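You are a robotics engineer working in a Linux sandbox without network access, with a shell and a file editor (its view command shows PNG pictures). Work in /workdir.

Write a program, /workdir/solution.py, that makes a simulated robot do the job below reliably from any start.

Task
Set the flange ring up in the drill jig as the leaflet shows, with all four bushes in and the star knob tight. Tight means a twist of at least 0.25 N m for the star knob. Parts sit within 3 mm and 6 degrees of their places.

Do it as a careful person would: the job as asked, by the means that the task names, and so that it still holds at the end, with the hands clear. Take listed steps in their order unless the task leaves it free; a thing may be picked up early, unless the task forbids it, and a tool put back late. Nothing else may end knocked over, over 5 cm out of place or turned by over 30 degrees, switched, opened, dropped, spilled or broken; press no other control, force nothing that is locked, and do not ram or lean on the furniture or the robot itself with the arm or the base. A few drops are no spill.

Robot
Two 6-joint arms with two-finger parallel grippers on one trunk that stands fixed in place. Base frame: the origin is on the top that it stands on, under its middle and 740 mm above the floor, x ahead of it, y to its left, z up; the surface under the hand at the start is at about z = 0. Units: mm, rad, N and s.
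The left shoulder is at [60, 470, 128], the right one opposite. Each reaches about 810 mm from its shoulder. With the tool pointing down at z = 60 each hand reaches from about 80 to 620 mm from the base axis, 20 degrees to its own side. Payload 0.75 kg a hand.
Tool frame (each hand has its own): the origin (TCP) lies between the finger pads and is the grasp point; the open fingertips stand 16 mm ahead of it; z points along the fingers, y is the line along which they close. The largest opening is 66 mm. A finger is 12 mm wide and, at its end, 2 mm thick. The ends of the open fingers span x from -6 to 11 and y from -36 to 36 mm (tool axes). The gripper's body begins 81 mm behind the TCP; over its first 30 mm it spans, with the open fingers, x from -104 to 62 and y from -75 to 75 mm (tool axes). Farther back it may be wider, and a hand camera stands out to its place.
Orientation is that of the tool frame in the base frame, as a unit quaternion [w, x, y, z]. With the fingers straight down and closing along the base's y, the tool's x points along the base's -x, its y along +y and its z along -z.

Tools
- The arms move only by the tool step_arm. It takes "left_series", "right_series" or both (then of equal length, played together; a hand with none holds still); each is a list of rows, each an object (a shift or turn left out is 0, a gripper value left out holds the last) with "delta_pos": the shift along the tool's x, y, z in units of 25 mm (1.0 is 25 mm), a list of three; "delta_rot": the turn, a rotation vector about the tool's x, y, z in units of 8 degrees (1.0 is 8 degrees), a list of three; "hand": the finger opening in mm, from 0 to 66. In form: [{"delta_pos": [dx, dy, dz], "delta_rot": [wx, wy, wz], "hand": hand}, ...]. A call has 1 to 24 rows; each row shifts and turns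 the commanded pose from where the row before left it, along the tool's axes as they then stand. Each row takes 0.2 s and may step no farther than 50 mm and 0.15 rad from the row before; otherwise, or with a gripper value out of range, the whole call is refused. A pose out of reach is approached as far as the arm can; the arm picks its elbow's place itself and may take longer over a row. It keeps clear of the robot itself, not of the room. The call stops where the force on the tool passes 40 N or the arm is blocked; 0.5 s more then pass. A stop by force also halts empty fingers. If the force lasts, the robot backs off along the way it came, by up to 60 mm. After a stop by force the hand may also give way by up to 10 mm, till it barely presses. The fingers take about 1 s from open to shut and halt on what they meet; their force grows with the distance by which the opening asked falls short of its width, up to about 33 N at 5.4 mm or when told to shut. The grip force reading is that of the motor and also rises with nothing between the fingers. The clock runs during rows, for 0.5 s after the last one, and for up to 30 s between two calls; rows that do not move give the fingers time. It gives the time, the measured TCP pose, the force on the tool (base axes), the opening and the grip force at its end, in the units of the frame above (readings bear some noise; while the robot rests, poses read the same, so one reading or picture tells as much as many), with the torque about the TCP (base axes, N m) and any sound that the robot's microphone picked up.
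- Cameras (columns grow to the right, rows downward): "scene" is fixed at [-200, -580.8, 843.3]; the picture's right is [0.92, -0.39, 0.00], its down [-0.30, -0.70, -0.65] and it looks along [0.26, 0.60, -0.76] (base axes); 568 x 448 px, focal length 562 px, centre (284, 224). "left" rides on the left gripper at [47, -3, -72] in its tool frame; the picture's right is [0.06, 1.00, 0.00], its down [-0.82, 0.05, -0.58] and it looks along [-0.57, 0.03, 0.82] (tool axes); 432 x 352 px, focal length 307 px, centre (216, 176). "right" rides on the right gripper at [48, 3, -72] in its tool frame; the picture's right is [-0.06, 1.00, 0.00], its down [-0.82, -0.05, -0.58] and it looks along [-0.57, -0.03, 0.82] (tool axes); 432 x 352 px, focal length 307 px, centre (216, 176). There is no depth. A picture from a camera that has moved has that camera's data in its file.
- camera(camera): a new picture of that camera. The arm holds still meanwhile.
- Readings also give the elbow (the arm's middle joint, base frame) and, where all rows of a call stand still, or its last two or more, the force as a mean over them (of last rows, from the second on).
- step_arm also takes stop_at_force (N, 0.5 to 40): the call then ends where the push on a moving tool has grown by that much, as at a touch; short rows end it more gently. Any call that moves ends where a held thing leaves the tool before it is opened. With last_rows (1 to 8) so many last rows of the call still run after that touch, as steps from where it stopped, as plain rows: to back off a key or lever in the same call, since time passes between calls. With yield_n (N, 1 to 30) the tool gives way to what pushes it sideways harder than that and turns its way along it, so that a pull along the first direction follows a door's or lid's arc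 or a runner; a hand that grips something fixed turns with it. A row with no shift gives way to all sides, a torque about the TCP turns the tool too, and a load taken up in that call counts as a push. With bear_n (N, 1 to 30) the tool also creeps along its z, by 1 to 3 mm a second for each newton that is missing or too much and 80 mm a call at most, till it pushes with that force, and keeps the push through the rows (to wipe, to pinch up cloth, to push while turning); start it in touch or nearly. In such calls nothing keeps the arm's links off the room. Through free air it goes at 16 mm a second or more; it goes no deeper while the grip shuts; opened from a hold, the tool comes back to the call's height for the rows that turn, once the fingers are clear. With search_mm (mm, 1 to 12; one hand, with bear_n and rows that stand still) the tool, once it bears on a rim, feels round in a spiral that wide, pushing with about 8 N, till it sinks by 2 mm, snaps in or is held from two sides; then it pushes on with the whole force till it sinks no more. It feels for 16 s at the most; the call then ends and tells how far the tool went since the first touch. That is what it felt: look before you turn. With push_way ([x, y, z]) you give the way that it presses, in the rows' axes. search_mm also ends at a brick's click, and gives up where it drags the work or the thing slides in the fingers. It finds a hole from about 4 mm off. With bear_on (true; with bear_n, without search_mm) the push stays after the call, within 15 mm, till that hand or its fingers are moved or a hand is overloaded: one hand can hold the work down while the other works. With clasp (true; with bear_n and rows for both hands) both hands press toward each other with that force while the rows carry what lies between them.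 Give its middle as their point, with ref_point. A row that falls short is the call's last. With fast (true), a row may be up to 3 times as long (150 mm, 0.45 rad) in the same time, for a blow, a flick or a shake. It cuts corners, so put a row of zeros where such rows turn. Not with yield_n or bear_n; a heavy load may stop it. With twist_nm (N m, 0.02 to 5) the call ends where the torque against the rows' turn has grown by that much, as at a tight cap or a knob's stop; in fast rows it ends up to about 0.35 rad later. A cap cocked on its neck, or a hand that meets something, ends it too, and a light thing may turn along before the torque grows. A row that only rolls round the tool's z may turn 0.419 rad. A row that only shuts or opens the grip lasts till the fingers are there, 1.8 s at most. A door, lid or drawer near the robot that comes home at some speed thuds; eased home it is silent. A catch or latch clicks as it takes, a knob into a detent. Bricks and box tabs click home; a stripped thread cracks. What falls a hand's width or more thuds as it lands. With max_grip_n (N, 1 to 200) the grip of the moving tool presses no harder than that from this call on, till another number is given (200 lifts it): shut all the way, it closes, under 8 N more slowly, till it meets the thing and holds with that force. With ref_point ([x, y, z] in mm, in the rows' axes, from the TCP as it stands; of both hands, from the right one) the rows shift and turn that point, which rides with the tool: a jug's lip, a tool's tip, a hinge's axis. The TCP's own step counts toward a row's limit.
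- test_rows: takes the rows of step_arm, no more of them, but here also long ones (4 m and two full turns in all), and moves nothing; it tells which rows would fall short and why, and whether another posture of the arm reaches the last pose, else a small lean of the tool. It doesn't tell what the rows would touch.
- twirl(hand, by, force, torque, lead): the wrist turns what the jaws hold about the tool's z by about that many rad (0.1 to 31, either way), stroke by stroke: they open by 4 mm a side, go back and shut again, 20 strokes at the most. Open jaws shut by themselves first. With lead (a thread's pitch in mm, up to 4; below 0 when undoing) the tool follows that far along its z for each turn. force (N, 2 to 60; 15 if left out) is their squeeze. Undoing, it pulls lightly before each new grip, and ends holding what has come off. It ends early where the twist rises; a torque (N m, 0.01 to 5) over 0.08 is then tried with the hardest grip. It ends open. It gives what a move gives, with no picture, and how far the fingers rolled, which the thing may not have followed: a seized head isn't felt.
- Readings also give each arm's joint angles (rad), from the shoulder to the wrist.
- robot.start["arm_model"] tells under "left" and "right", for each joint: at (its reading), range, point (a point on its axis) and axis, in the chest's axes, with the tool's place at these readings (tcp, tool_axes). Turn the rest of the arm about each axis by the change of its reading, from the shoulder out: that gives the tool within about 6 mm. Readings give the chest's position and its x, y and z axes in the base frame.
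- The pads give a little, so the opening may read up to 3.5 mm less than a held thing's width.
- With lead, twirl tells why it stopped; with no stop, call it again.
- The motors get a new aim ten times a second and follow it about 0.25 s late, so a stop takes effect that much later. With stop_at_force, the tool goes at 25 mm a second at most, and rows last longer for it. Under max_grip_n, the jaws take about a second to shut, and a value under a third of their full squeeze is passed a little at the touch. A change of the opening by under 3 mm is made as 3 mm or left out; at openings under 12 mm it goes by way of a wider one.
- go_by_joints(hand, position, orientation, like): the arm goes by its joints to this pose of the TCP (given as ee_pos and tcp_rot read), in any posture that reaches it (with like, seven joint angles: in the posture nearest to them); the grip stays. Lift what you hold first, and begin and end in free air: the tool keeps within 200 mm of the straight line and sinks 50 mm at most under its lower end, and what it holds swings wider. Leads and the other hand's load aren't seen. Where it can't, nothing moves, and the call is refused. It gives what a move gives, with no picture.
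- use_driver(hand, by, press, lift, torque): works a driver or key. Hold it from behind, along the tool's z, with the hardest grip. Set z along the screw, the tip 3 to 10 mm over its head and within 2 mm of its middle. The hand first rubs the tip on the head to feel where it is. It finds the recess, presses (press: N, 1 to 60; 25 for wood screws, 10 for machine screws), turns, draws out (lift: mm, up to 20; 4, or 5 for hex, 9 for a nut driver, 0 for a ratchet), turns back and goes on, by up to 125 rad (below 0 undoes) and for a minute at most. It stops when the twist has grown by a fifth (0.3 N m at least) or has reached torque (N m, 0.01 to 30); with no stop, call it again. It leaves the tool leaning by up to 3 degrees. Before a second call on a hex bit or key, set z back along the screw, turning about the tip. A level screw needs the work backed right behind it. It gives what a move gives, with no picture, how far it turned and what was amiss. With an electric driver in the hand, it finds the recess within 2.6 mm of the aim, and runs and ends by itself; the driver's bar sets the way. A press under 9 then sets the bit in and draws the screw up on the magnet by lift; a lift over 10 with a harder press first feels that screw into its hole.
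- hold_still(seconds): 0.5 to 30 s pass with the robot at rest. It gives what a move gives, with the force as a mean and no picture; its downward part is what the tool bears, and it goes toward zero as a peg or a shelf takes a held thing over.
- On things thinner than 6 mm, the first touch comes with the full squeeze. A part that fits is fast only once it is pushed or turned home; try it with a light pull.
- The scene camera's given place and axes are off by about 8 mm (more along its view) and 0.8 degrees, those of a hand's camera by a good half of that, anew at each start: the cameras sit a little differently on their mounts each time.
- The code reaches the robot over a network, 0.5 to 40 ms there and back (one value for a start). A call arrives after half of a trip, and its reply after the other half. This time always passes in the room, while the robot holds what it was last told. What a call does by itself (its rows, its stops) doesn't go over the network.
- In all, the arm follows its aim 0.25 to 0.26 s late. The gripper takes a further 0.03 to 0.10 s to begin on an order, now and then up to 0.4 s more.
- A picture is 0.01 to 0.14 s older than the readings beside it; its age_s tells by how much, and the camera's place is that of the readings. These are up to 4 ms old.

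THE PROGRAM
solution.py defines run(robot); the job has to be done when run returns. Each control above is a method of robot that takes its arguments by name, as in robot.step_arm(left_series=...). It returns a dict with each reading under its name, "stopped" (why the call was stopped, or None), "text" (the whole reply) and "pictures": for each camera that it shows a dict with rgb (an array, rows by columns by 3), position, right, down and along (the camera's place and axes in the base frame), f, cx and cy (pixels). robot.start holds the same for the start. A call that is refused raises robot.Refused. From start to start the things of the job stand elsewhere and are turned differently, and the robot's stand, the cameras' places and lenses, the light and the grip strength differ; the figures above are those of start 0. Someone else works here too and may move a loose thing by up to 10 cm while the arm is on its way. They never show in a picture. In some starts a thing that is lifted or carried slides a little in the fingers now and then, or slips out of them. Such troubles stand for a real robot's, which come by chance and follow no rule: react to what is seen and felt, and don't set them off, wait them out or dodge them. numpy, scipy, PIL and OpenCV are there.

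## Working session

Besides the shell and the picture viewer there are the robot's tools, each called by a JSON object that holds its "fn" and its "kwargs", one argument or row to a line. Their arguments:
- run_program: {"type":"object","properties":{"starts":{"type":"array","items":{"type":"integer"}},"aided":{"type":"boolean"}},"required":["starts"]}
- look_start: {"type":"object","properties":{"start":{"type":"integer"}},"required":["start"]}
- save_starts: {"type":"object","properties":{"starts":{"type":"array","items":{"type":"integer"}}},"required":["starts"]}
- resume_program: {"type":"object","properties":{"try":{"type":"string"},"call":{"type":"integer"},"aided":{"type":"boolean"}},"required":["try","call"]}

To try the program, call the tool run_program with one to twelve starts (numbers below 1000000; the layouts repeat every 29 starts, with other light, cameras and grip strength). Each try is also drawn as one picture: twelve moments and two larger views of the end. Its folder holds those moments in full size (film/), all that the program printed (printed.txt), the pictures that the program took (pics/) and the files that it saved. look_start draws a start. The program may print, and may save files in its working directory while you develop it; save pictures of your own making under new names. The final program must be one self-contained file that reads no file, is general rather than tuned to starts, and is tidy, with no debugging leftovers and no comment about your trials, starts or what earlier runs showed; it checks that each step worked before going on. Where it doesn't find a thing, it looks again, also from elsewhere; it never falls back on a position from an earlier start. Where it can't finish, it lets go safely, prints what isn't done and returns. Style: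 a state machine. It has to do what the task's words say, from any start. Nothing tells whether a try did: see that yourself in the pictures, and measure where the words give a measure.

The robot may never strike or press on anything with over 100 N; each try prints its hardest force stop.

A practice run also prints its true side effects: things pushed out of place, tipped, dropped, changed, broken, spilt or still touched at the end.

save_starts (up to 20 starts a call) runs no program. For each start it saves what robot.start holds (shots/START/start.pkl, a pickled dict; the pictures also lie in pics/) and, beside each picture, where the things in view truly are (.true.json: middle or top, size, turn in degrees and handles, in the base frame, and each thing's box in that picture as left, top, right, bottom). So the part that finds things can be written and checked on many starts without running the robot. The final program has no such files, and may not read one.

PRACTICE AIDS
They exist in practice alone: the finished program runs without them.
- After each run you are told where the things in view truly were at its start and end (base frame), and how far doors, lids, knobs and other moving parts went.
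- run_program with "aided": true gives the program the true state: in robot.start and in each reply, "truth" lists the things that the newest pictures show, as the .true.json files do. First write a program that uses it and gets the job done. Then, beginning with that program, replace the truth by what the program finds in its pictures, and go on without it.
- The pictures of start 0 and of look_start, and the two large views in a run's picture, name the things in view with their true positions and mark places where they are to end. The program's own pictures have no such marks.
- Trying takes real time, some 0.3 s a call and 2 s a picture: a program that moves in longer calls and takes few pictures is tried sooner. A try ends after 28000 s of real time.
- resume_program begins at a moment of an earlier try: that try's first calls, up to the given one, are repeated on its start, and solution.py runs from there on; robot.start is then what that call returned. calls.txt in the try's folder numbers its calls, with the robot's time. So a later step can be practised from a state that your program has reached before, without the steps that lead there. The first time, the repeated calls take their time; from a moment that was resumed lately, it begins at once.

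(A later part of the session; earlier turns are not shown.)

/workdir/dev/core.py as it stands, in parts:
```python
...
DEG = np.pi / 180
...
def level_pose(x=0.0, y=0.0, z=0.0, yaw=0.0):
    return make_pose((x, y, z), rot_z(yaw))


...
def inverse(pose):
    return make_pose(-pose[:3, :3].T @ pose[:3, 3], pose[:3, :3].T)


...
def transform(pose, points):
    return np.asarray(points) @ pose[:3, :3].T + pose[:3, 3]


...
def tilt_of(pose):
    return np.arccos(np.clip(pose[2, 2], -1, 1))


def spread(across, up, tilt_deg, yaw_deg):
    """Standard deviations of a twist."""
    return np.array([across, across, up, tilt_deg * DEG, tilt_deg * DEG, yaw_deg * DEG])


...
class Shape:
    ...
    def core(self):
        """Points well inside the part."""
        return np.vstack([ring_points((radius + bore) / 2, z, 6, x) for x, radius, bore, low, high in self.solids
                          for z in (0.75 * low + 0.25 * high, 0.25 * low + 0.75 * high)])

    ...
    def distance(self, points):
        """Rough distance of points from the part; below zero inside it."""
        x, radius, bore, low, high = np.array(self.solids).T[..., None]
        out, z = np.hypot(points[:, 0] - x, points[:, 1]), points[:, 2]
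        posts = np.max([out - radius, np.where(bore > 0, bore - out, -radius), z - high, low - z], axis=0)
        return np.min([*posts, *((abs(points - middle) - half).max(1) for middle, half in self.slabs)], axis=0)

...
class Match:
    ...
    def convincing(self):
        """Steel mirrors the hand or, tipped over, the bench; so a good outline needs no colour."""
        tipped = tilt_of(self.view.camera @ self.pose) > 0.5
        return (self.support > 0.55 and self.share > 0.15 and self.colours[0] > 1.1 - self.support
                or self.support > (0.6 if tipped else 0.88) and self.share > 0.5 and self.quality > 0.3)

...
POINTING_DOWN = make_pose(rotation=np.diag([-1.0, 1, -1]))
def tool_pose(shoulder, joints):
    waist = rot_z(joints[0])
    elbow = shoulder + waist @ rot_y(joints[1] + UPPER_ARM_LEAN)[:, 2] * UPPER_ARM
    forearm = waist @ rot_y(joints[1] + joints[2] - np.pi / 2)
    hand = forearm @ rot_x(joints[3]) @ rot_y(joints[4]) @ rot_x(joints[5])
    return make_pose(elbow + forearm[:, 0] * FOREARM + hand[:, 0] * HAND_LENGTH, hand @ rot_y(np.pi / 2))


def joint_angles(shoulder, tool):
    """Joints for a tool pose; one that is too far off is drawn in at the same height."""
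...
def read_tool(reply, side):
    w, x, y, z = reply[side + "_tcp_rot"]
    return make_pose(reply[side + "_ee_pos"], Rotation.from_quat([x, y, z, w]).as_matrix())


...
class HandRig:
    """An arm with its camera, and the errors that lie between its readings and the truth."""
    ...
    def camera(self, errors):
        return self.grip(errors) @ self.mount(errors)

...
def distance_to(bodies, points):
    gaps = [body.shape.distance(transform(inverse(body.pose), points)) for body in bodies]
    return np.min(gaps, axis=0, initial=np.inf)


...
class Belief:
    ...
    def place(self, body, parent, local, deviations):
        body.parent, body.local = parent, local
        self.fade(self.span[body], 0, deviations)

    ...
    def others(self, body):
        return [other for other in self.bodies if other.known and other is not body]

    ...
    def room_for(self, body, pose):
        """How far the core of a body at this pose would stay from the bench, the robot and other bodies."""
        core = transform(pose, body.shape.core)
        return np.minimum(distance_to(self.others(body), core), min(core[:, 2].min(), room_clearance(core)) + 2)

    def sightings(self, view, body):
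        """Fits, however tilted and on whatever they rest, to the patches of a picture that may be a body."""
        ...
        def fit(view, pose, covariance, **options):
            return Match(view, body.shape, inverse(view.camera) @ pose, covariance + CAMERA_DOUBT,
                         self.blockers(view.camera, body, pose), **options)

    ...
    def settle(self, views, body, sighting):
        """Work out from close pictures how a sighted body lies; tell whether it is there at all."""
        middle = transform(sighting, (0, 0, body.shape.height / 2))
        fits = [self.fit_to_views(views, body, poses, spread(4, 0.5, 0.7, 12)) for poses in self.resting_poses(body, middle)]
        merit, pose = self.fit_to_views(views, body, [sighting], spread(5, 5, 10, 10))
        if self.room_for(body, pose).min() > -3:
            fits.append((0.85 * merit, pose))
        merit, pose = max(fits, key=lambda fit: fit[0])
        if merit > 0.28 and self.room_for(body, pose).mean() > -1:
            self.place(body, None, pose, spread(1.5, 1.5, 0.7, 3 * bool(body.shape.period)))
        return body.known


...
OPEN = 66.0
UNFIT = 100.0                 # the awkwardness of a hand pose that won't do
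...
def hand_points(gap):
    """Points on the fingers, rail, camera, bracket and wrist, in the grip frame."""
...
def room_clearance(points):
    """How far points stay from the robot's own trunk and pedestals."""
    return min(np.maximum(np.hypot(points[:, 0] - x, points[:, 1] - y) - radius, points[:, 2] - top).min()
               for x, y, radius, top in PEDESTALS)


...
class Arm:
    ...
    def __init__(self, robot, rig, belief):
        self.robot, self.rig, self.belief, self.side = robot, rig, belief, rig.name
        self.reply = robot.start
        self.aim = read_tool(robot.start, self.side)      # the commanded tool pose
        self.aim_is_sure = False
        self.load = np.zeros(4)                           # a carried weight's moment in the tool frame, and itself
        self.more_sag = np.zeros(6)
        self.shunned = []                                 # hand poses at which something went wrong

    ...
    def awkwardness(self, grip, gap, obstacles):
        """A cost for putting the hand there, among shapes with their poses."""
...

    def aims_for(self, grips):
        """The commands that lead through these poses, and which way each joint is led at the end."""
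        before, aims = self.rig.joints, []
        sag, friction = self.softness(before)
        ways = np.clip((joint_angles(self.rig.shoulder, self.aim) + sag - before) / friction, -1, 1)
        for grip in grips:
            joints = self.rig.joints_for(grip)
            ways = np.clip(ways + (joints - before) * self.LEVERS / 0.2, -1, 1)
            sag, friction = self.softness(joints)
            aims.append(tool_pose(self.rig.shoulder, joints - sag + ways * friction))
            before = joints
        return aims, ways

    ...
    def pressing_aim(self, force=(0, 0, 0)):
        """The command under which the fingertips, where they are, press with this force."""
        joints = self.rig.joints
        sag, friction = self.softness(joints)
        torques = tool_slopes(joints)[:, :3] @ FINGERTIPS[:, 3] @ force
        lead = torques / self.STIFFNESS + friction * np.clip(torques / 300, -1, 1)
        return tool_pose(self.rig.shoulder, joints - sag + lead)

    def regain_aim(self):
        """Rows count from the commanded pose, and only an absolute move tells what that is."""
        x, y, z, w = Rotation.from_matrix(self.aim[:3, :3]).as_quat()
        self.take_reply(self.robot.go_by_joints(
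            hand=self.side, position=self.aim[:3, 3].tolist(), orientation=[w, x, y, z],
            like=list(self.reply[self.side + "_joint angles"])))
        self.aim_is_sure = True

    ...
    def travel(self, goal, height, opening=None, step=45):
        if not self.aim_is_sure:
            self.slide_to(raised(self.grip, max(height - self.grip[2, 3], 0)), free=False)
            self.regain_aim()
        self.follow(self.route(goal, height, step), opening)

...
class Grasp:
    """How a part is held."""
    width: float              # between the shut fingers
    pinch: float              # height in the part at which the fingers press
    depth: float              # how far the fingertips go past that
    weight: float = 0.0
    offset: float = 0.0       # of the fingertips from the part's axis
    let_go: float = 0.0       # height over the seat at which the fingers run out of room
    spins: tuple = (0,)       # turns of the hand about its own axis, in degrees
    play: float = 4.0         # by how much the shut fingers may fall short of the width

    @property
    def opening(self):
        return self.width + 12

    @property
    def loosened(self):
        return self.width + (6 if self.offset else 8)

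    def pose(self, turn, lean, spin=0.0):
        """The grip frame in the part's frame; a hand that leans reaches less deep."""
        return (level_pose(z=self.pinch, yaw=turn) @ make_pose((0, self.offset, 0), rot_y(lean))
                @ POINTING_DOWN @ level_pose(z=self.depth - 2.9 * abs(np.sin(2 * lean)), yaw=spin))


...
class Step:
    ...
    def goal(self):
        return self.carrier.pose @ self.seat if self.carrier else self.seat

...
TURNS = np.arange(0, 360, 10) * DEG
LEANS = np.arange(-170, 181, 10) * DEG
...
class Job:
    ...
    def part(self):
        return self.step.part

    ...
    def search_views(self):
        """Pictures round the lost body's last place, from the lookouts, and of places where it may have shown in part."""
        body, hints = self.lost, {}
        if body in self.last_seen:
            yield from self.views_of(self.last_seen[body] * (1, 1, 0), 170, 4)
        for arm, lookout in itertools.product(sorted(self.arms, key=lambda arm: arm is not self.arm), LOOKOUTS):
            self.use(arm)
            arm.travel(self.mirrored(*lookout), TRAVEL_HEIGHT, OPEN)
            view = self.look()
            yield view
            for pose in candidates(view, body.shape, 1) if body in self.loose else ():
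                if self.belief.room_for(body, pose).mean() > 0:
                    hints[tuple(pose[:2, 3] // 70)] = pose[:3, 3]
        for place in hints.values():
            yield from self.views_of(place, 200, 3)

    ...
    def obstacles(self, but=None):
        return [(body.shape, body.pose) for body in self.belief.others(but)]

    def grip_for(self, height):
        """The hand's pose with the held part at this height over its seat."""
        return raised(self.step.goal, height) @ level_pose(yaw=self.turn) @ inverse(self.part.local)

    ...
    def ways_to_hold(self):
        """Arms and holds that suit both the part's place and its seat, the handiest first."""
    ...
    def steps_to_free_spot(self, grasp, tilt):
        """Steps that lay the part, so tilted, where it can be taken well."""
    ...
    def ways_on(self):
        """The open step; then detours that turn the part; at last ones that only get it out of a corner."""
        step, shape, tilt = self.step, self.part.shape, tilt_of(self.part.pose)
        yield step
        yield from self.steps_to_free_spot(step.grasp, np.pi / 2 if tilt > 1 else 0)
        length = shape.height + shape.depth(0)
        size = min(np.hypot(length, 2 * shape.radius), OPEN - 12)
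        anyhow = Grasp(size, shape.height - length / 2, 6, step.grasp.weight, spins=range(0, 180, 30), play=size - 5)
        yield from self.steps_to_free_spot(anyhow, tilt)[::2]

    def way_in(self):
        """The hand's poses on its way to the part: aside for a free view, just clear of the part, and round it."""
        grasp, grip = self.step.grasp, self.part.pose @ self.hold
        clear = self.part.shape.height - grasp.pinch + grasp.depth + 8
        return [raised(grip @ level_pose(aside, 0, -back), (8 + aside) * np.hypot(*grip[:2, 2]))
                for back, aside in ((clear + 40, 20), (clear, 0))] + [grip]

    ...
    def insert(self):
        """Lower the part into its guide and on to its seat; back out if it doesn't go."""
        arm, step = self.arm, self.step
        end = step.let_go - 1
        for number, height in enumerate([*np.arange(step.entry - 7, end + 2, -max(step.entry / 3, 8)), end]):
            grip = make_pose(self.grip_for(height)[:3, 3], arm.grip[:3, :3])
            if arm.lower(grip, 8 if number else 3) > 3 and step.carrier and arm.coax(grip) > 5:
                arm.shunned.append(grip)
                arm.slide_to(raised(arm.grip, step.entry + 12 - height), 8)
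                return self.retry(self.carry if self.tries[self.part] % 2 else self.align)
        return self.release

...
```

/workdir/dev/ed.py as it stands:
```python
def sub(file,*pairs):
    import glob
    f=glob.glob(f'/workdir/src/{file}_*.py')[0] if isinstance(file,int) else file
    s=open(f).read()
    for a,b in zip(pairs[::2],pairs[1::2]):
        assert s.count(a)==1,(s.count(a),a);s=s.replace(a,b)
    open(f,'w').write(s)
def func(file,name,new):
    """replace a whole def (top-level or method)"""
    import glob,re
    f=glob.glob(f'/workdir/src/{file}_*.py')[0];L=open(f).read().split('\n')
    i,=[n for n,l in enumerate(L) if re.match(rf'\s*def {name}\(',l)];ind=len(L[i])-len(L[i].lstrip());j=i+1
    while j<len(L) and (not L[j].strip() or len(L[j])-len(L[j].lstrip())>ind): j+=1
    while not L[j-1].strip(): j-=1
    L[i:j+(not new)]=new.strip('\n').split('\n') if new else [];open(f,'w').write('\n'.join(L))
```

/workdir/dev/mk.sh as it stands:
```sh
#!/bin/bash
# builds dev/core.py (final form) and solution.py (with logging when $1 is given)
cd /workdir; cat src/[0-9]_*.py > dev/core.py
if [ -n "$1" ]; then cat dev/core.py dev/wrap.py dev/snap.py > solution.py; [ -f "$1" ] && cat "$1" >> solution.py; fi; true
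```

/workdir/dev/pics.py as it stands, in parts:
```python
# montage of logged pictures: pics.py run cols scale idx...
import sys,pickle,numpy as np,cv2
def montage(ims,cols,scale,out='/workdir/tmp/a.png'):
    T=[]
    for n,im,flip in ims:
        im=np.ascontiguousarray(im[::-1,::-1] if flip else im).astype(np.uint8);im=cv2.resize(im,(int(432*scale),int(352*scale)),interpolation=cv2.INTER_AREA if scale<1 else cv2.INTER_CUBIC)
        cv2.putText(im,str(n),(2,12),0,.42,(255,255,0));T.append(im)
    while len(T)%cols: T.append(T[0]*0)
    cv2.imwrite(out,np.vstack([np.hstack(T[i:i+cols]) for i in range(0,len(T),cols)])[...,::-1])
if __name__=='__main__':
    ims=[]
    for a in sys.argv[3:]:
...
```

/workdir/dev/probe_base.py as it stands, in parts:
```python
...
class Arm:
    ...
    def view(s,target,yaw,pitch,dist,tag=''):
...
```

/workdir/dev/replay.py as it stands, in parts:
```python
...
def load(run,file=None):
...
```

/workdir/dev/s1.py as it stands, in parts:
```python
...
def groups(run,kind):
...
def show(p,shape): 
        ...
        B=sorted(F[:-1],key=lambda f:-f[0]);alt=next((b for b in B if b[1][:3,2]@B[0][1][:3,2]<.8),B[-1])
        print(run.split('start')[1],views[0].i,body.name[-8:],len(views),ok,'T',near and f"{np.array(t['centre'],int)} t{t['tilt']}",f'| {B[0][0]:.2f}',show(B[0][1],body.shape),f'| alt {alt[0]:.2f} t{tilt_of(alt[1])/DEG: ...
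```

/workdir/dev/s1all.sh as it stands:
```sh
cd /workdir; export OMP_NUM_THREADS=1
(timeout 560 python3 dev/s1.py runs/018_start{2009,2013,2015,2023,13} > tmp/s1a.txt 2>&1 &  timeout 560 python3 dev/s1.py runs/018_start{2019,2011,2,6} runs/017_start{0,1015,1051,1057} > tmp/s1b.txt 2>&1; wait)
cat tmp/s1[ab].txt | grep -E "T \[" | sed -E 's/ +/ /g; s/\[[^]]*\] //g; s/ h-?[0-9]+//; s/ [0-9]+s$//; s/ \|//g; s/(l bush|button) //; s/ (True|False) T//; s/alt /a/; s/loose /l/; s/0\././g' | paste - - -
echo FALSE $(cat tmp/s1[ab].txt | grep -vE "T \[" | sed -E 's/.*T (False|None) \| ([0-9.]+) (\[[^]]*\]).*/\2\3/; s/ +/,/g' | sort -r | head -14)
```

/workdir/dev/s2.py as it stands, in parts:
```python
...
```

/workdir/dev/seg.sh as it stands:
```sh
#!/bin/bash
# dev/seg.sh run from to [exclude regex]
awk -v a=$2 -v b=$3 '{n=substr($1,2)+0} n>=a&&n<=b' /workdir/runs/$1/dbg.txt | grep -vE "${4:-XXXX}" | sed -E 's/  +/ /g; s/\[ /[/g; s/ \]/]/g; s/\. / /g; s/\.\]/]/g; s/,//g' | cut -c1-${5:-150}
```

```bash
cd /workdir; cat > dev/w1.py <<'E'
# planner on a recorded confirm: w1.py run idx
from s1 import *
run='runs/'+sys.argv[1]
for job,body,views,(pose,),_ in groups(run,'confirm'):
    if views[-1].i==int(sys.argv[2]): break
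print(job.belief.settle(views,body,pose),show(body.pose,body.shape))
job.step=next(s for s in job.steps if s.part is body);job.arm=job.arms[1]
for job.step in job.ways_on():
    W=job.ways_to_hold();n=0
    for arm,job.hold in W[:30]: n+=arm.awkwardness(job.way_in()[0],OPEN,job.obstacles())<UNFIT
    print(job.step.seat[:3,3],job.step.grasp.width,len(W),n)
g=job.step.grasp;turns=TURNS+np.arctan2(body.pose[2,1],body.pose[2,0]);R=[]
for lean,spin,turn in itertools.product(LEANS,g.spins,turns):
    grip=body.pose@g.pose(turn,lean,spin*DEG)
    if tilt_of(grip@POINTING_DOWN)<.8:
        P=transform(grip,hand_points(g.opening));d=-.04*hand_points(g.opening)[:,2]
        R.append((*min([((b.shape.distance(transform(inverse(b.pose),P))-d).min(),b.name) for b in job.belief.others(None)]+[((P[:,2]-d).min(),'bench')]),lean/DEG,spin))
print(sorted(R)[-5:])
E
export OMP_NUM_THREADS=1; python3 dev/w1.py 027_start1031 401;  python3 dev/s2.py 027_start1031 $(python3 - <<'E'
import pickle
print([s['i'] for s in pickle.load(open('/workdir/runs/027_start1031/snap.pkl','rb')) if s['kind']=='confirm' and 378<s['i']<402][0])
E
); python3 dev/pics.py 2 1 027_start1031 397 401
```

```text
True [ 180 -142  9] t89 h-17
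[28. 28. 12.] 18 0 0
[ 270. -276.    9.] 18 0 0
[ 162. -232.    9.] 18 0 0
[ 270. -276.    9.] 18 0 0
[ 162. -232.    9.] 18 0 0
[ 234. -320.    9.] 18 0 0
[ 270. -276.    9.] 18 0 0
[ 270. -276.    9.] 30.805843601498726 0 0
[ 270. -276.    9.] 30.805843601498726 0 0
[ 234. -320.    9.] 30.805843601498726 0 0
[(np.float64(-2.4402123082646767), 'jig base', np.float64(-90.0), 60), (np.float64(-2.4402123082646767), 'jig base', np.float64(90.0), 60), (np.float64(-2.1296347786594936), 'jig base', np.float64(80.0), 90), (np.float64(-2.027166244906219), 'bush plate', np.float64(-100.0), 60), (np.float64(-1.8162757353252674), 'bench', np.float64(100.0), 60)]
```

View /workdir/tmp/a.png

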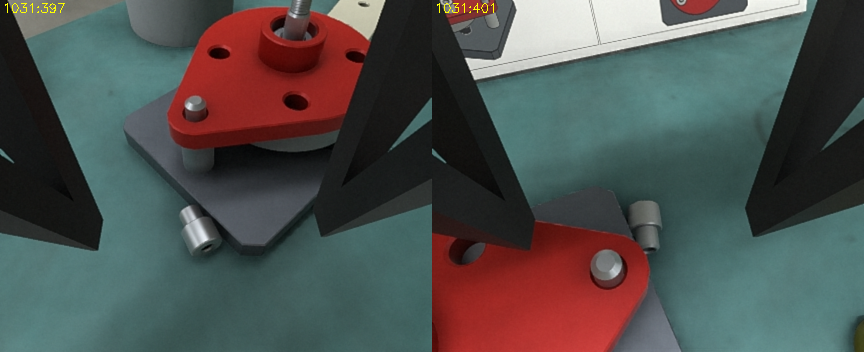

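```bash
cd /workdir; dev/seg.sh 027_start1043 755 812 'jig|boss|ring|plate|button|bush [123]' 130 | cut -c1-120; python3 dev/pics.py 3 1 027_start1043 763 768 775
```

```text
[755] NOTE confirm True drill bush 4 [176 -35 59] 13 [173 -32 60] 1
[755] == plan | drill bush 4 left t 1409.60 tries 2
[757] plan left approach lean 0 roll -52 -53 tilt 1 
[757] == approach | drill bush 4 left t 1409.60 tries 2
[758] mv [184 -16 123] miss [-0.4 1.8 -0.4] [0.2 -0.3 0.2] F [0.8 -1.5 2.0] gap 66.00
[759] m drill bush 4 True s 0.92 q 0.56 sh 1.00 c 1.00 [-0.3 -0.4 0.2] [-0.2 0.2 -0]
[759] M drill bush 4 True s 0.91 q 0.56 sh 1.00 c 1.00 [-0.3 -0.4 0.2] [-0.2 0.2 0]
[760] mv [173 -32 82] miss [-0.6 -2.8 4.1] [-0.2 0.1 -0.1] F [0.0 3.6 -0.4] gap 29.90
[761] m drill bush 4 True s 0.90 q 0.53 sh 1.00 c 1.00 [-0.1 -0.2 0.1] [-0.6 0.4 -0]
[761] M drill bush 4 True s 0.89 q 0.54 sh 1.00 c 1.00 [-0.2 -0.2 0.2] [-0.7 0.4 -0]
[761] == pick | drill bush 4 left t 1419.00 tries 2
[762] mv [173 -33 63] miss [-0.3 -2.3 2.1] [-0.3 -0.3 -0.2] F [0.9 -1.4 1.3] gap 29.90
[763] mv [173 -33 60] miss [0.2 -1 1.7] [-0.2 -0.1 0] F [0.9 -1.9 1.2] gap 29.90
[764] mv [173 -33 62] miss [-0.5 2.4 -2.4] [0.7 0.1 0.2] F [0.3 2.6 -0.1] gap 29.90
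[765] mv [173 -33 60] miss [0.2 -0.2 0.1] [-0.1 0 0] F [0.6 2.1 0.5] gap 29.90
[766] fingers 0 16.70 24.30
[767] mv [175 -34 100] miss [-0.1 -2.1 3] [-0.4 0.1 -0.1] F [-0.3 -0.9 -2.7] gap 16.70
[767] == carry | drill bush 4 left t 1428.00 tries 2
[768] m drill bush 4 True s 0.92 q 0.49 sh 0.72 c 0.78 [-1.5 -0.9 0.6] [-0.1 -0.1 -0]
[768] M drill bush 4 True s 0.95 q 0.57 sh 0.72 c 0.77 [-0.3 -2.3 2.8] [-2 -1.1 -0]
[768] M drill bush 4 True s 0.91 q 0.64 sh 0.72 c 0.79 [-0.3 -2.7 2.9] [-4 -0.7 -0]
[770] mv [177 -35 84] miss [-0.2 -0.5 -1.5] [-0.1 0.1 -0.1] F [0.4 -0.4 2.3] gap 16.70
[770] == align | drill bush 4 left t 1431.30 tries 2
[771] m drill bush 4 True s 0.91 q 0.63 sh 0.72 c 0.64 [0 -0.2 0] [-0.7 0.1 0]
[771] M drill bush 4 True s 0.90 q 0.67 sh 0.72 c 0.65 [0 -0.3 -0] [-1.3 0.1 0]
[771] M drill bush 4 True s 0.90 q 0.68 sh 0.72 c 0.66 [-0.1 -0.4 -0] [-1.8 0.4 0]
[772] mv [176 -35 76] miss [-0.6 0.8 -2.1] [-0.1 -0.2 -0] F [-0.2 -1.5 1.9] gap 16.70
[773] m drill bush 4 True s 0.93 q 0.68 sh 0.72 c 0.62 [-0 -0.1 0] [-0.3 0 0]
[773] M drill bush 4 True s 0.91 q 0.70 sh 0.72 c 0.63 [-0 -0.1 0] [-0.7 0 0]
[773] M drill bush 4 True s 0.91 q 0.71 sh 0.72 c 0.63 [-0 -0.2 -0] [-1 0.2 0]
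[774] mv [176 -35 68] miss [0.5 -1 1.3] [-0.1 0.1 -0] F [-1.1 3.7 -1.1] gap 16.70
[775] m drill bush 4 True s 0.91 q 0.70 sh 0.72 c 0.57 [0 -0 0] [-0.1 0 0]
[775] M drill bush 4 True s 0.91 q 0.72 sh 0.72 c 0.57 [-0 -0.1 0] [-0.4 0 0]
[775] M drill bush 4 True s 0.91 q 0.72 sh 0.72 c 0.57 [-0 -0.1 0] [-0.6 0.1 0]
[776] mv [176 -35 69] miss [-0.8 0.2 0.2] [0 0.3 -0.1] F [-1.0 4.3 -1.4] gap 16.70
[777] mv [176 -35 69] miss [0.4 0.6 -0.1] [0.2 -0.1 -0.1] F [-0.8 1.5 -0.4] gap 16.70
[777] == insert | drill bush 4 left t 1436.60 tries 2
[778] mv [176 -35 57] miss [0.2 -0.5 0.5] [-0 -0.2 0.1] F [0.9 0.4 13.0] gap 16.50
[779] mv [176 -35 52] miss [0.2 -0.7 5.5] [-0.3 0 0] F [-0.1 3.1 16.0] gap 16.50
[779] NOTE coax 5.50
[781] mv [176 -36 52] miss [-0.1 -0.1 5.2] [0 0 -0] F [-0.3 2.0 14.2] gap 16.50
[781] NOTE coaxed 5.17
[782] mv [176 -36 81] miss [-0.1 -1 1.3] [-0.2 -0.1 -0.2] F [-1.0 0.4 -2.2] gap 16.50
[782] RETRY drill bush 4 align
[782] == align | drill bush 4 left t 1446.90 tries 3
[783] m drill bush 4 True s 0.99 q 0.56 sh 0.72 c 0.57 [0 -0.1 0.3] [0 -0.1 0]
[783] M drill bush 4 True s 0.99 q 0.57 sh 0.72 c 0.57 [0.4 -0.5 1.2] [0.1 -0.4 0]
[783] M drill bush 4 True s 0.95 q 0.67 sh 0.72 c 0.59 [0.2 -0.3 0] [-2.3 -2.9 0]
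[784] mv [176 -35 76] miss [-0.5 0.6 -1.5] [0 0.3 0.3] F [0.7 -0.1 1.3] gap 16.50
[785] m drill bush 4 True s 0.99 q 0.61 sh 0.72 c 0.59 [0.1 -0.1 0.2] [0 -0.1 0]
[785] M drill bush 4 True s 0.99 q 0.60 sh 0.72 c 0.58 [0.4 -0.3 0.7] [0 -0.4 0]
[785] M drill bush 4 True s 0.99 q 0.59 sh 0.72 c 0.58 [0.4 -0.2 0.6] [0.2 -0.8 0]
[786] mv [176 -35 67] miss [-0.2 0.1 -0] [-0.1 -0.2 -0.5] F [-0.1 -0.2 1.2] gap 16.50
[787] m drill bush 4 True s 0.99 q 0.62 sh 0.72 c 0.60 [0.1 -0.1 0.1] [0 -0.1 0]
[787] M drill bush 4 True s 0.99 q 0.61 sh 0.72 c 0.59 [0.3 -0.2 0.4] [0 -0.4 0]
[787] M drill bush 4 True s 0.98 q 0.61 sh 0.71 c 0.59 [0.3 -0.1 0.4] [0 -0.7 0]
[787] == insert | drill bush 4 left t 1449.70 tries 3
[788] mv [176 -35 56] miss [-0.1 -0.9 0.6] [-0.1 -0.1 -0] F [-0.9 0.1 8.7] gap 16.50
[789] mv [176 -35 51] miss [-0.1 -0.9 5.5] [0 -0 0] F [-1.6 3.4 13.8] gap 16.50
[789] NOTE coax 5.50
[791] mv [176 -35 51] miss [-0.2 -0.2 5.6] [-0 0.1 -0] F [1.0 2.5 11.5] gap 16.50
[791] NOTE coaxed 5.64
[792] mv [176 -35 81] miss [0.9 -0.3 0.9] [-0.2 0.1 -0.2] F [-0.1 -0.7 -2.5] gap 16.50
[792] RETRY drill bush 4 carry
[792] == carry | drill bush 4 left t 1460.00 tries 4
[793] m drill bush 4 True s 0.95 q 0.65 sh 0.71 c 0.52 [-0.1 0 -0.1] [0 -0.1 0]
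[793] M drill bush 4 True s 0.91 q 0.68 sh 0.71 c 0.52 [-0.1 0.1 -0.4] [0.1 -0.6 0]
[793] M drill bush 4 True s 0.91 q 0.69 sh 0.71 c 0.52 [-0 0.2 -0.4] [0.5 -1.2 -0]
[796] mv [179 -34 83] miss [-0.8 -1.1 1.8] [-0 0 0.1] F [-0.3 -0.6 0.6] gap 16.50
[796] == align | drill bush 4 left t 1469.20 tries 4
[797] m drill bush 4 True s 0.96 q 0.65 sh 0.71 c 0.67 [-0 0 -0.1] [-0 -0.1 0]
[797] M drill bush 4 True s 0.96 q 0.70 sh 0.71 c 0.67 [0 0.1 -0.4] [-0 -1 0]
[797] M drill bush 4 True s 0.96 q 0.71 sh 0.71 c 0.66 [0.1 0.3 -0.5] [0.7 -1.7 0]
[798] mv [179 -34 76] miss [-1.2 -0.9 -0.9] [-0.1 0.1 -0] F [0.6 -0.5 1.1] gap 16.50
[799] m drill bush 4 True s 0.97 q 0.71 sh 0.71 c 0.68 [0 0 -0] [0.1 -0.3 0]
[799] M drill bush 4 True s 0.97 q 0.72 sh 0.71 c 0.68 [0.1 0.1 -0] [0.2 -0.5 0]
[799] M drill bush 4 True s 0.97 q 0.72 sh 0.71 c 0.68 [0.1 0.2 -0.1] [0.6 -0.8 0]
[800] mv [179 -34 68] miss [0.7 0.6 -1.3] [0.2 -0.3 -0] F [-0.6 1.1 -0.1] gap 16.50
[801] m drill bush 4 True s 1.00 q 0.73 sh 0.71 c 0.63 [-0.1 0.1 -0.1] [0.2 -0.1 0]
[801] M drill bush 4 True s 1.00 q 0.74 sh 0.71 c 0.63 [-0.1 0.2 -0.3] [0.4 -0.2 0]
[801] M drill bush 4 True s 1.00 q 0.74 sh 0.71 c 0.63 [-0.1 0.3 -0.3] [0.7 -0.5 0]
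[802] mv [179 -34 67] miss [0.3 0.4 -1.8] [0.1 0.3 0] F [-0.9 3.2 0.3] gap 16.50
[802] == insert | drill bush 4 left t 1473.40 tries 4
[803] mv [179 -34 57] miss [-1.2 0.1 1.7] [-0.2 0.2 0] F [0.9 -1.8 0.4] gap 16.50
[804] mv [179 -34 52] miss [-1.2 -0.2 5.5] [0 -0.1 -0.2] F [-0.8 0.6 15.3] gap 16.50
[804] NOTE coax 5.50
[806] mv [175 -34 52] miss [0 -0.2 5.5] [-0.2 -0 0] F [-0.3 1.1 14.6] gap 16.50
[806] NOTE coaxed 5.47
[807] mv [175 -34 81] miss [-1 -0.9 2.5] [-0.4 0.3 0.1] F [-0.2 0.0 -2.3] gap 16.50
[807] RETRY drill bush 4 align
[807] == align | drill bush 4 left t 1483.20 tries 5
[808] m drill bush 4 False s 0.70 q 0.47 sh 0.71 c 0.11 [0.3 -0.3 -0.1] [0.1 0.1 0]
[808] M drill bush 4 True s 1.00 q 0.69 sh 0.68 c 0.10 [3 -2.7 4.5] [0.4 0.8 0]
[808] M drill bush 4 True s 1.00 q 0.77 sh 0.72 c 0.12 [-1 0.6 0] [5.3 7.2 0]
[809] mv [182 -33 71] miss [0.8 0.8 -2.1] [0.1 0.1 -0.2] F [-0.8 1.3 0.4] gap 16.50
[810] m drill bush 4 True s 1.00 q 0.66 sh 0.68 c 0.11 [0.1 -0 0.1] [0.1 0 -0]
[810] M drill bush 4 True s 1.00 q 0.66 sh 0.68 c 0.11 [0.2 -0.1 0.3] [0.1 -0.1 -0]
[810] M drill bush 4 True s 1.00 q 0.65 sh 0.68 c 0.11 [0.3 -0.1 0.4] [0.4 -0.3 -0]
[811] mv [183 -33 63] miss [-1.3 -0.3 1.6] [-0 -0.1 -0.1] F [0.3 0.9 4.1] gap 16.50
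[812] m drill bush 4 True s 0.97 q 0.66 sh 0.68 c 0.11 [-0.1 0 -0.1] [-0 0.3 0]
[812] M drill bush 4 True s 0.97 q 0.68 sh 0.68 c 0.11 [-0.5 0.3 -0.5] [0.2 0.8 0]
[812] M drill bush 4 True s 0.97 q 0.71 sh 0.68 c 0.11 [-0.9 1.1 -1.2] [2.2 1 0]
```

View /workdir/tmp/a.png

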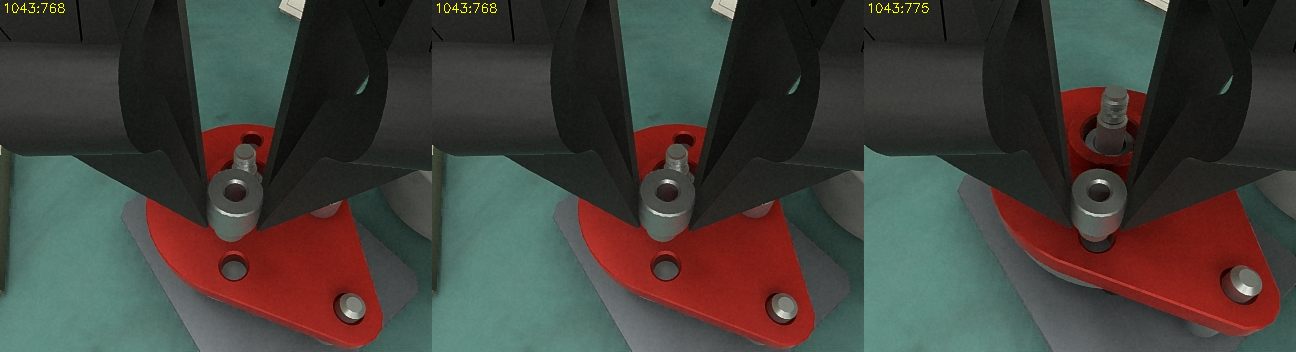

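```bash
cd /workdir; python3 - <<'E'
import sys,pickle; sys.path.insert(0,'dev')
from core import *
L=pickle.load(open('runs/027_start2011/log.pkl','rb'))
for side in('left','right'):
  rig=HandRig(side,L[0][2]);r=L[115][2];print(joint_angles(rig.shoulder,read_tool(r,side)).round(3),r[side+'_joint angles'])
from ed import *
sub(4,'''        self.reply = robot.start
''','''        self.reply = robot.start
        self.limits = np.delete(robot.start["arm_model"][self.side]["range"], 2, axis=0) + (0.03, -0.03)
''',
'''    def aims_for(self, grips):
''','''    def aim_at(self, joints):
        return tool_pose(self.rig.shoulder, np.clip(joints, *self.limits.T))

    def aims_for(self, grips):
''',
'aims.append(tool_pose(self.rig.shoulder, joints - sag + ways * friction))','aims.append(self.aim_at(joints - sag + ways * friction))',
'return tool_pose(self.rig.shoulder, joints - sag + lead)','return self.aim_at(joints - sag + lead)',
'''            self.regain_aim()
''','''            with suppress(self.robot.Refused):
                self.regain_aim()
''')
sub(2,'''        tipped = tilt_of(self.view.camera @ self.pose) > 0.5
''','''        tipped = tilt_of(self.view.camera @ self.pose) > 0.5
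''','''or self.support > (0.6 if tipped else 0.88) and self.share > 0.5 and self.quality > 0.3)''',
'''or self.support > 0.6 and self.share > 0.5 and self.quality > (0.3 if tipped else 0.5))''')
sub(3,'''        core = transform(pose, body.shape.core)
        return np.minimum(distance_to(self.others(body), core), min(core[:, 2].min(), room_clearance(core)) + 2)
''','''        core = transform(pose, body.shape.core)
        return min(distance_to(self.others(body), core[:12]).min(), core[:, 2].min() + 2, room_clearance(core) + 2)
''','''        if self.room_for(body, pose).min() > -3:
            fits.append((0.85 * merit, pose))
        merit, pose = max(fits, key=lambda fit: fit[0])
        if merit > 0.28 and self.room_for(body, pose).mean() > -1:
            self.place(body, None, pose, spread(1.5, 1.5, 0.7, 3 * bool(body.shape.period)))
''','''        fits = [fit for fit in [*fits, (0.85 * merit, pose)] if fit[0] > 0.28 and self.room_for(body, fit[1]) > -1]
        if fits:
            self.place(body, None, max(fits, key=lambda fit: fit[0])[1], spread(1.5, 1.5, 0.7, 3 * bool(body.shape.period)))
''','''"""How far the core of a body at this pose would stay from the bench, the robot and other bodies."""''',
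'''"""How far a body's core would stay from the bench and the robot, and that of its bulk from other bodies."""''')
sub(1,'"""Points well inside the part."""','"""Points well inside the part, twelve for each cylinder."""')
sub(5,'self.belief.room_for(body, pose).mean() > 0','self.belief.room_for(body, pose) > 0',
'''    play: float = 4.0 ''','''    aside: float = 0.0        # shift of the fingers along their width
    play: float = 4.0 ''',
'level_pose(z=self.depth - 2.9 * abs(np.sin(2 * lean)), yaw=spin))','level_pose(z=self.depth - 2.9 * abs(np.sin(2 * lean)), yaw=spin)\n                @ level_pose(self.aside))',
'''        anyhow = Grasp(size, shape.height - length / 2, 6, step.grasp.weight, spins=range(0, 180, 30), play=size - 5)
        yield from self.steps_to_free_spot(anyhow, tilt)[::2]
''','''        for aside in (0, 4.5, -4.5):
            anyhow = Grasp(size, shape.height - length / 2, 6, step.grasp.weight,
                           spins=range(0, 180, 30), aside=aside, play=size - 5)
            yield from self.steps_to_free_spot(anyhow, tilt)[::2]
''',
'''        end = step.let_go - 1
''','''        fingers_low = transform(self.grip_for(0), hand_points(step.grasp.width))[:, 2].min()
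        end = max(step.let_go - 1, (step.goal[2, 3] if step.carrier else -3) - fingers_low)
''')
sub('dev/s1.py',"""f'| {B[0][0]:.2f}',""","""f'| {B[0][0]:.2f}',f'r{job.belief.room_for(body,B[0][1]):.0f}',ok and f'=t{tilt_of(body.pose)/DEG:.0f}',""")
E
dev/mk.sh dev/p_drop.py; export OMP_NUM_THREADS=1; python3 dev/w1.py 027_start1031 401 | tail -8 | cut -c1-200
(timeout 540 python3 dev/s1.py runs/027_start{1031,1043} > tmp/s1a.txt 2>&1 &  timeout 540 python3 dev/s1.py runs/027_start{1035,1041,1045,1047,1069,1071} runs/026_start2[12] > tmp/s1b.txt 2>&1; wait); cat tmp/s1[ab].txt | sed -E 's/ +/ /g; s/ h-?[0-9]+//; s/ [0-9]+s$//; s/ \|//g; s/(l bush|button) //; s/alt /a/; s/loose /l/; s/0\././g'
```

```text
[-1.12   0.77   0.83  -0.288  2.183 -0.479] [1.121, 0.773, 0.0, 0.826, 0.288, 2.187, 0.478]
[ 0.312 -0.431  2.044  0.021  1.522 -0.078] [0.312, -0.433, 0.0, 2.044, 0.023, 1.524, -0.079]
[ 234. -320.    9.] 30.805843601498726 0 0
[ 270. -276.    9.] 30.805843601498726 0 0
[ 270. -276.    9.] 30.805843601498726 0 0
[ 234. -320.    9.] 30.805843601498726 0 0
[ 270. -276.    9.] 30.805843601498726 1 1
[ 270. -276.    9.] 30.805843601498726 1 1
[ 234. -320.    9.] 30.805843601498726 0 0
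[(np.float64(-0.7743310731697228), 'jig base', np.float64(-90.0), 90), (np.float64(-0.3737311572711479), 'bench', np.float64(-90.0), 60), (np.float64(-0.29381362718996457), 'jig base', np.float64(-80.
1031 185 nge ring 3 True T [285 263 8] t0 .63 r5 =t0 [284 259 7] t0 a.20 t21 l.63 t0
1031 261 sh plate 3 True T [153 -55 72] t9 .30 r14 =t9 [150 -43 77] t2 a.18 t1 l.52 t9
1031 347 1 3 True T [ 111 -247 9] t90 .34 r3 =t72 [ 104 -250 9] t72 a.23 t0 l.19 t104
1031 393 1 3 True T [ 184 -139 9] t90 .59 r4 =t89 [ 180 -142 9] t89 a.28 t69 l.57 t88
1031 413 1 3 True T [ 184 -139 9] t90 .63 r4 =t89 [ 180 -142 9] t89 a.27 t125 l.56 t83
1031 433 1 3 False T False .28 r-3 False [152 -44 77] t40 a.25 t179 l.21 t148
1031 448 1 3 True T [ 184 -139 9] t90 .61 r4 =t89 [ 180 -142 9] t89 a.24 t39 l.56 t84
1031 468 1 3 True T [ 184 -139 9] t90 .58 r4 =t89 [ 180 -142 9] t89 a.23 t180 l.54 t87
1031 489 1 3 True T [ 184 -139 9] t90 .60 r4 =t89 [ 180 -142 9] t89 a.33 t69 l.52 t84
1031 510 1 3 False T False .26 r-1 False [151 -45 83] t179 a.24 t125 l.24 t66
1031 525 1 3 True T [ 184 -139 9] t90 .57 r4 =t90 [ 180 -142 9] t90 a.32 t69 l.51 t83
1031 546 1 3 True T [ 184 -139 9] t90 .60 r4 =t89 [ 180 -142 9] t89 a.25 t40 l.56 t84
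1031 566 1 3 False T False .30 r-2 False [150 -42 68] t39 a.28 t179 l.17 t147
1031 591 1 3 False T False .28 r-1 False [156 -44 77] t40 a.26 t69 l.20 t36
1031 717 4 3 True T [ -5 -176 18] t0 .54 r5 =t0 [ -8 -177 19] t0 a.23 t41 l.53 t1
1043 69 1 3 True T [ 284 -238 17] t0 .68 r4 =t1 [ 286 -241 18] t1 a.36 t180 l.60 t5
1043 168 3 3 True T [296 -99 8] t90 .55 r6 =t90 [ 298 -102 8] t90 a.27 t125 l.56 t91
1043 298 sh plate 3 True T [ 44 279 14] t0 .65 r7 =t0 [ 56 262 16] t0 a.65 t0 l.65 t0
1043 400 2 3 False T False .32 r-2 False [151 -58 79] t40 a.31 t40 l.23 t92
1043 445 2 3 False T False .26 r-1 False [149 -63 81] t178 a.25 t40 l.21 t30
1043 464 2 3 False T False .26 r-4 False [147 -63 74] t90 a.24 t125 l.08 t33
1043 476 2 3 False T False .30 r-2 False [150 -67 80] t40 a.27 t179 l.21 t154
1043 543 2 3 False T False .26 r-2 False [151 -67 78] t40 a.22 t179 l.29 t50
1043 562 2 3 False T False .27 r-4 False [147 -64 81] t125 a.27 t90 l.22 t153
1043 582 2 3 False T False .28 r-2 False [151 -67 79] t40 a.25 t90 l.21 t145
1043 638 2 3 False T False .27 r-3 False [149 -68 80] t40 a.24 t125 l.23 t47
1043 653 2 3 False T False .28 r-2 False [150 -66 79] t40 a.25 t179 l.16 t162
1043 748 4 3 True T [172 -31 62] t14 .38 r7 =t12 [173 -32 62] t1 a.30 t40 l.64 t12
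1043 850 4 3 True T [179 -30 65] t107 .43 r0 =t107 [182 -33 64] t89 a.38 t124 l.60 t107
1043 908 4 3 True T [ 119 -267 9] t90 .49 r5 =t90 [ 122 -269 10] t90 a.29 t70 l.27 t91
1035 76 1 3 True T [117 64 24] t90 .66 r3 =t90 [120 71 23] t90 a.26 t40 l.67 t91
1035 297 sh plate 3 True T [141 56 74] t16 .20 r13 =t17 [147 47 79] t2 a.15 t1 l.51 t17
1035 369 1 3 True T [330 166 18] t0 .59 r3 =t1 [332 174 17] t1 a.18 t40 l.61 t1
1035 471 3 3 True T [217 123 9] t90 .40 r1 =t90 [218 128 9] t90 a.24 t124 l.31 t94
1035 528 3 3 True T [ 83 276 9] t90 .52 r5 =t89 [ 85 282 9] t89 a.20 t126 l.24 t82
1041 101 2 3 True T [114 86 24] t90 .61 r5 =t90 [116 87 25] t90 a.31 t125 l.60 t90
1041 350 2 3 True T [182 65 68] t0 .63 r4 =t0 [184 67 70] t0 a.26 t40 l.64 t1
1041 449 4 3 True T [ 48 -125 25] t90 .53 r3 =t90 [ 51 -123 26] t90 a.26 t40 l.27 t106
1041 567 tar knob 3 True T [ 107 -140 18] t49 .49 r7 =t49 [ 111 -137 17] t49 a.30 t180 l.22 t9
1045 96 2 3 True T [179 13 24] t90 .64 r5 =t90 [175 13 24] t90 a.28 t70 l.63 t90
1045 281 sh plate 3 True T [ 30 276 14] t0 .48 r6 =t0 [ 24 259 15] t0 a.48 t0 l.48 t0
1045 364 1 3 True T [284 93 25] t90 .44 r3 =t90 [280 94 26] t90 a.21 t40 l.31 t100
1047 97 2 3 True T [102 100 24] t91 .60 r5 =t90 [107 100 24] t90 a.31 t40 l.58 t93
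1047 227 ing boss 3 True T [154 234 25] t0 .68 r8 =t0 [158 233 26] t0 a.18 t91 l.68 t0
1047 441 4 3 True T [123 34 63] t30 .45 r7 =t37 [127 33 66] t37 a.27 t0 l.51 t27
1069 124 3 3 True T [126 14 27] t0 .70 r14 =t0 [132 16 28] t0 a.25 t90 l.68 t3
1069 168 3 3 True T [126 14 27] t0 .69 r14 =t0 [132 16 28] t0 a.32 t180 l.63 t2
1069 209 3 3 True T [128 14 27] t0 .66 r14 =t1 [133 15 28] t1 a.30 t70 l.61 t2
1069 333 sh plate 3 True T [ 256 -148 14] t0 .60 r6 =t0 [ 254 -132 15] t0 a.60 t0 l.60 t0
1069 403 1 3 True T [ 4 -228 29] t0 .66 r16 =t0 [ 7 -225 30] t0 a.23 t125 l.66 t1
1071 75 1 3 True T [105 -61 22] t18 .37 r4 =t21 [108 -63 19] t1 a.26 t40 l.56 t21
1071 178 3 3 False T False .23 r2 False [202 296 37] t125 a.23 t70 l.14 t142
1071 195 3 3 True T [164 -25 22] t76 .65 r4 =t72 [164 -27 23] t72 a.29 t40 l.67 t75
1071 245 3 3 False T False .67 r-3 False [102 -61 17] t1 a.30 t40 l.62 t5
1071 261 3 3 False T False .24 r-3 False [144 12 51] t40 a.20 t70 l.12 t140
1071 273 3 3 True T [232 165 11] t180 .59 r7 =t179 [235 162 13] t179 a.32 t0 l.69 t1
1071 520 3 3 True T [269 -44 13] t180 .47 r5 =t179 [269 -47 12] t179 a.31 t0 l.22 t142
21 199 nge ring 3 True T [ 17 -259 8] t0 .61 r5 =t0 [ 13 -258 7] t0 a.22 t20 l.61 t0
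21 372 1 3 True T [328 49 25] t89 .44 r3 =t89 [324 48 26] t89 a.26 t124 l.40 t82
21 584 tar knob 3 True T [174 242 14] t0 .53 r4 =t0 [172 241 13] t0 a.34 t180 l.53 t0
22 121 3 2 True T [ 352 -115 8] t90 .47 r6 =t90 [ 347 -115 8] t90 a.30 t40 l.50 t91
22 193 3 3 False T False .26 r7 False [ 140 -213 56] t40 a.23 t70 l.28 t29
22 215 3 3 True T [ 227 -355 8] t90 .52 r6 =t90 [ 220 -356 8] t90 a.27 t180 l.53 t90
22 311 nge ring 3 True T [ 88 -186 8] t0 .68 r6 =t0 [ 82 -186 8] t0 a.19 t20 l.68 t0
22 379 sh plate 3 True T [ 46 187 14] t0 .62 r5 =t0 [ 48 171 14] t0 a.62 t0 l.62 t0
```

```bash
cd /workdir; cat > dev/w2.py <<'E'
# sightings in recorded search views: w2.py run first-idx-from first-idx-to
from s1 import *
run='runs/'+sys.argv[1]
for job,body,views,_,T in groups(run,'search'):
    if int(sys.argv[2])<=views[0].i<=int(sys.argv[3]):
        for v in views:
            S=[(m.merit,v.camera@m.pose) for m in itertools.islice(job.belief.sightings(v,body),int(100/body.shape.radius)+1)]
            print(v.i,[(t['centre'],t['box']) for t in v.truth],' | '.join(f'{m:.2f} {show(p,body.shape)} r{job.belief.room_for(body,p):.0f}' for m,p in sorted(S,key=lambda s:-s[0]) if m>.25 or any(np.linalg.norm(t['centre']-p[:3,3])<20 for t in v.truth)))
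E
export OMP_NUM_THREADS=1; python3 dev/w2.py 027_start1043 380 560; python3 dev/pics.py 3 1 027_start1043 390 393 396
```

```text
Traceback (most recent call last):
  File "/workdir/dev/w2.py", line 8, in <module>
    print(v.i,[(t['centre'],t['box']) for t in v.truth],' | '.join(f'{m:.2f} {show(p,body.shape)} r{job.belief.room_for(body,p):.0f}' for m,p in sorted(S,key=lambda s:-s[0]) if m>.25 or any(np.linalg.norm(t['centre']-p[:3,3])<20 for t in v.truth)))
                            ~^^^^^^^
KeyError: 'box'
```

View /workdir/tmp/a.png

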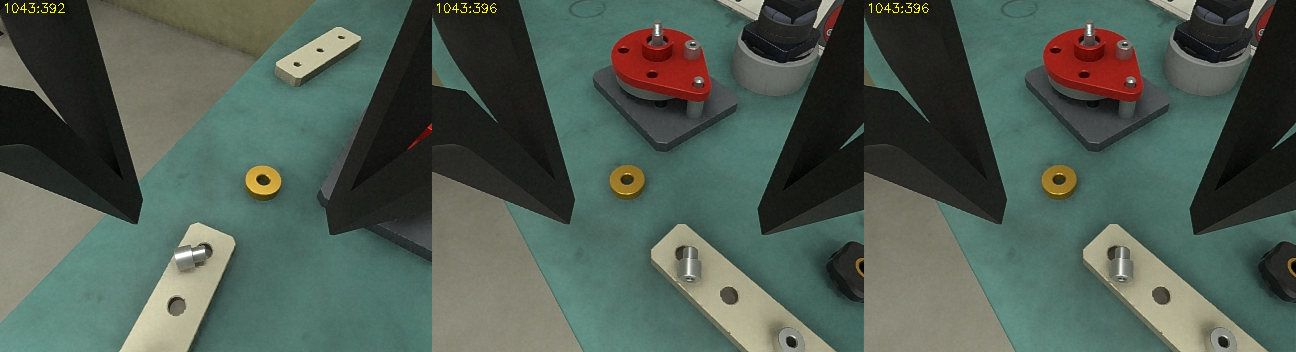

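```bash
cd /workdir; sed -i "s/\[(t\['centre'\],t\['box'\]) for t in v.truth\]/len(v.truth)/" dev/w2.py; export OMP_NUM_THREADS=1; python3 dev/w2.py 027_start1043 380 560
```

```text
392 1 0.47 [270 142 25] t106 h41 r1 | 0.38 [268 140 24] t125 h35 r-2 | 0.26 [119 21 23] t90 h-3 r1 | 0.26 [202 10 19] t128 h118 r-7
396 1 0.42 [150 -56 81] t91 h57 r3 | 0.40 [153 -52 84] t93 h56 r6 | 0.35 [159 -52 89] t177 h-12 r4 | 0.35 [165 30 46] t124 h149 r7 | 0.34 [-14 -65  9] t131 h152 r0 | 0.29 [205 -33 47] t125 h148 r1 | 0.28 [215 -64 56] t126 h-34 r10 | 0.28 [219 -51 51] t89 h115 r10 | 0.28 [153 20 66] t119 h-156 r-1 | 0.27 [144 19 62] t75 h-8 r-0 | 0.26 [190 -16 41] t73 h87 r4 | 0.25 [156 20 66] t124 h-146 r-0
437 1 0.46 [277 162 15] t37 h-51 r-4 | 0.42 [145 -74 87] t134 h52 r-3 | 0.39 [119 -38 64] t1 h-8 r-1 | 0.39 [145 -76 93] t139 h120 r0 | 0.28 [110 -33 71] t115 h154 r-1
441 1 0.49 [159 -66 91] t45 h-72 r3 | 0.43 [155 -66 83] t34 h-61 r1 | 0.41 [156 -63 85] t46 h-75 r-1
455 1 0.42 [157 -54 90] t136 h-113 r-3 | 0.37 [154 -53 89] t39 h17 r3 | 0.26 [147 13 65] t129 h154 r-2
460 1 0.47 [145 -48 93] t48 h158 r4 | 0.42 [150 -56 79] t54 h160 r-3 | 0.42 [144 -52 86] t132 h-106 r-2 | 0.27 [144 17 58] t149 h106 r-4 | 0.27 [141 19 66] t140 h117 r-2 | 0.26 [153 17 56] t128 h39 r-6 | 0.25 [144 17 58] t149 h111 r-3
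473 1 0.48 [150 -75 88] t132 h73 r-2 | 0.48 [150 -79 94] t133 h73 r2 | 0.31 [120 -40 66] t4 h19 r-1 | 0.28 [147 -1 67] t141 h108 r-1 | 0.25 [ 200 -118  18] t78 h-107 r-3
535 1 0.43 [150 -68 78] t48 h-138 r-2 | 0.43 [119 -37 62] t1 h0 r-2 | 0.42 [148 -73 88] t48 h-137 r1 | 0.40 [145 -77 94] t138 h117 r0 | 0.26 [144 -1 67] t142 h100 r-1
539 1 0.45 [160 -67 93] t43 h-66 r5 | 0.44 [158 -69 90] t135 h123 r-2 | 0.26 [-132 159  -6] t37 h172 r-14
553 1 0.48 [157 -55 90] t138 h-111 r-2 | 0.35 [153 -53 90] t134 h-166 r-3
558 1 0.46 [142 -47 96] t140 h-108 r1 | 0.44 [144 -53 85] t133 h-41 r-1 | 0.43 [143 -50 91] t136 h-41 r-1 | 0.28 [142 18 64] t140 h115 r-2 | 0.27 [145 17 56] t149 h105 r-5
```

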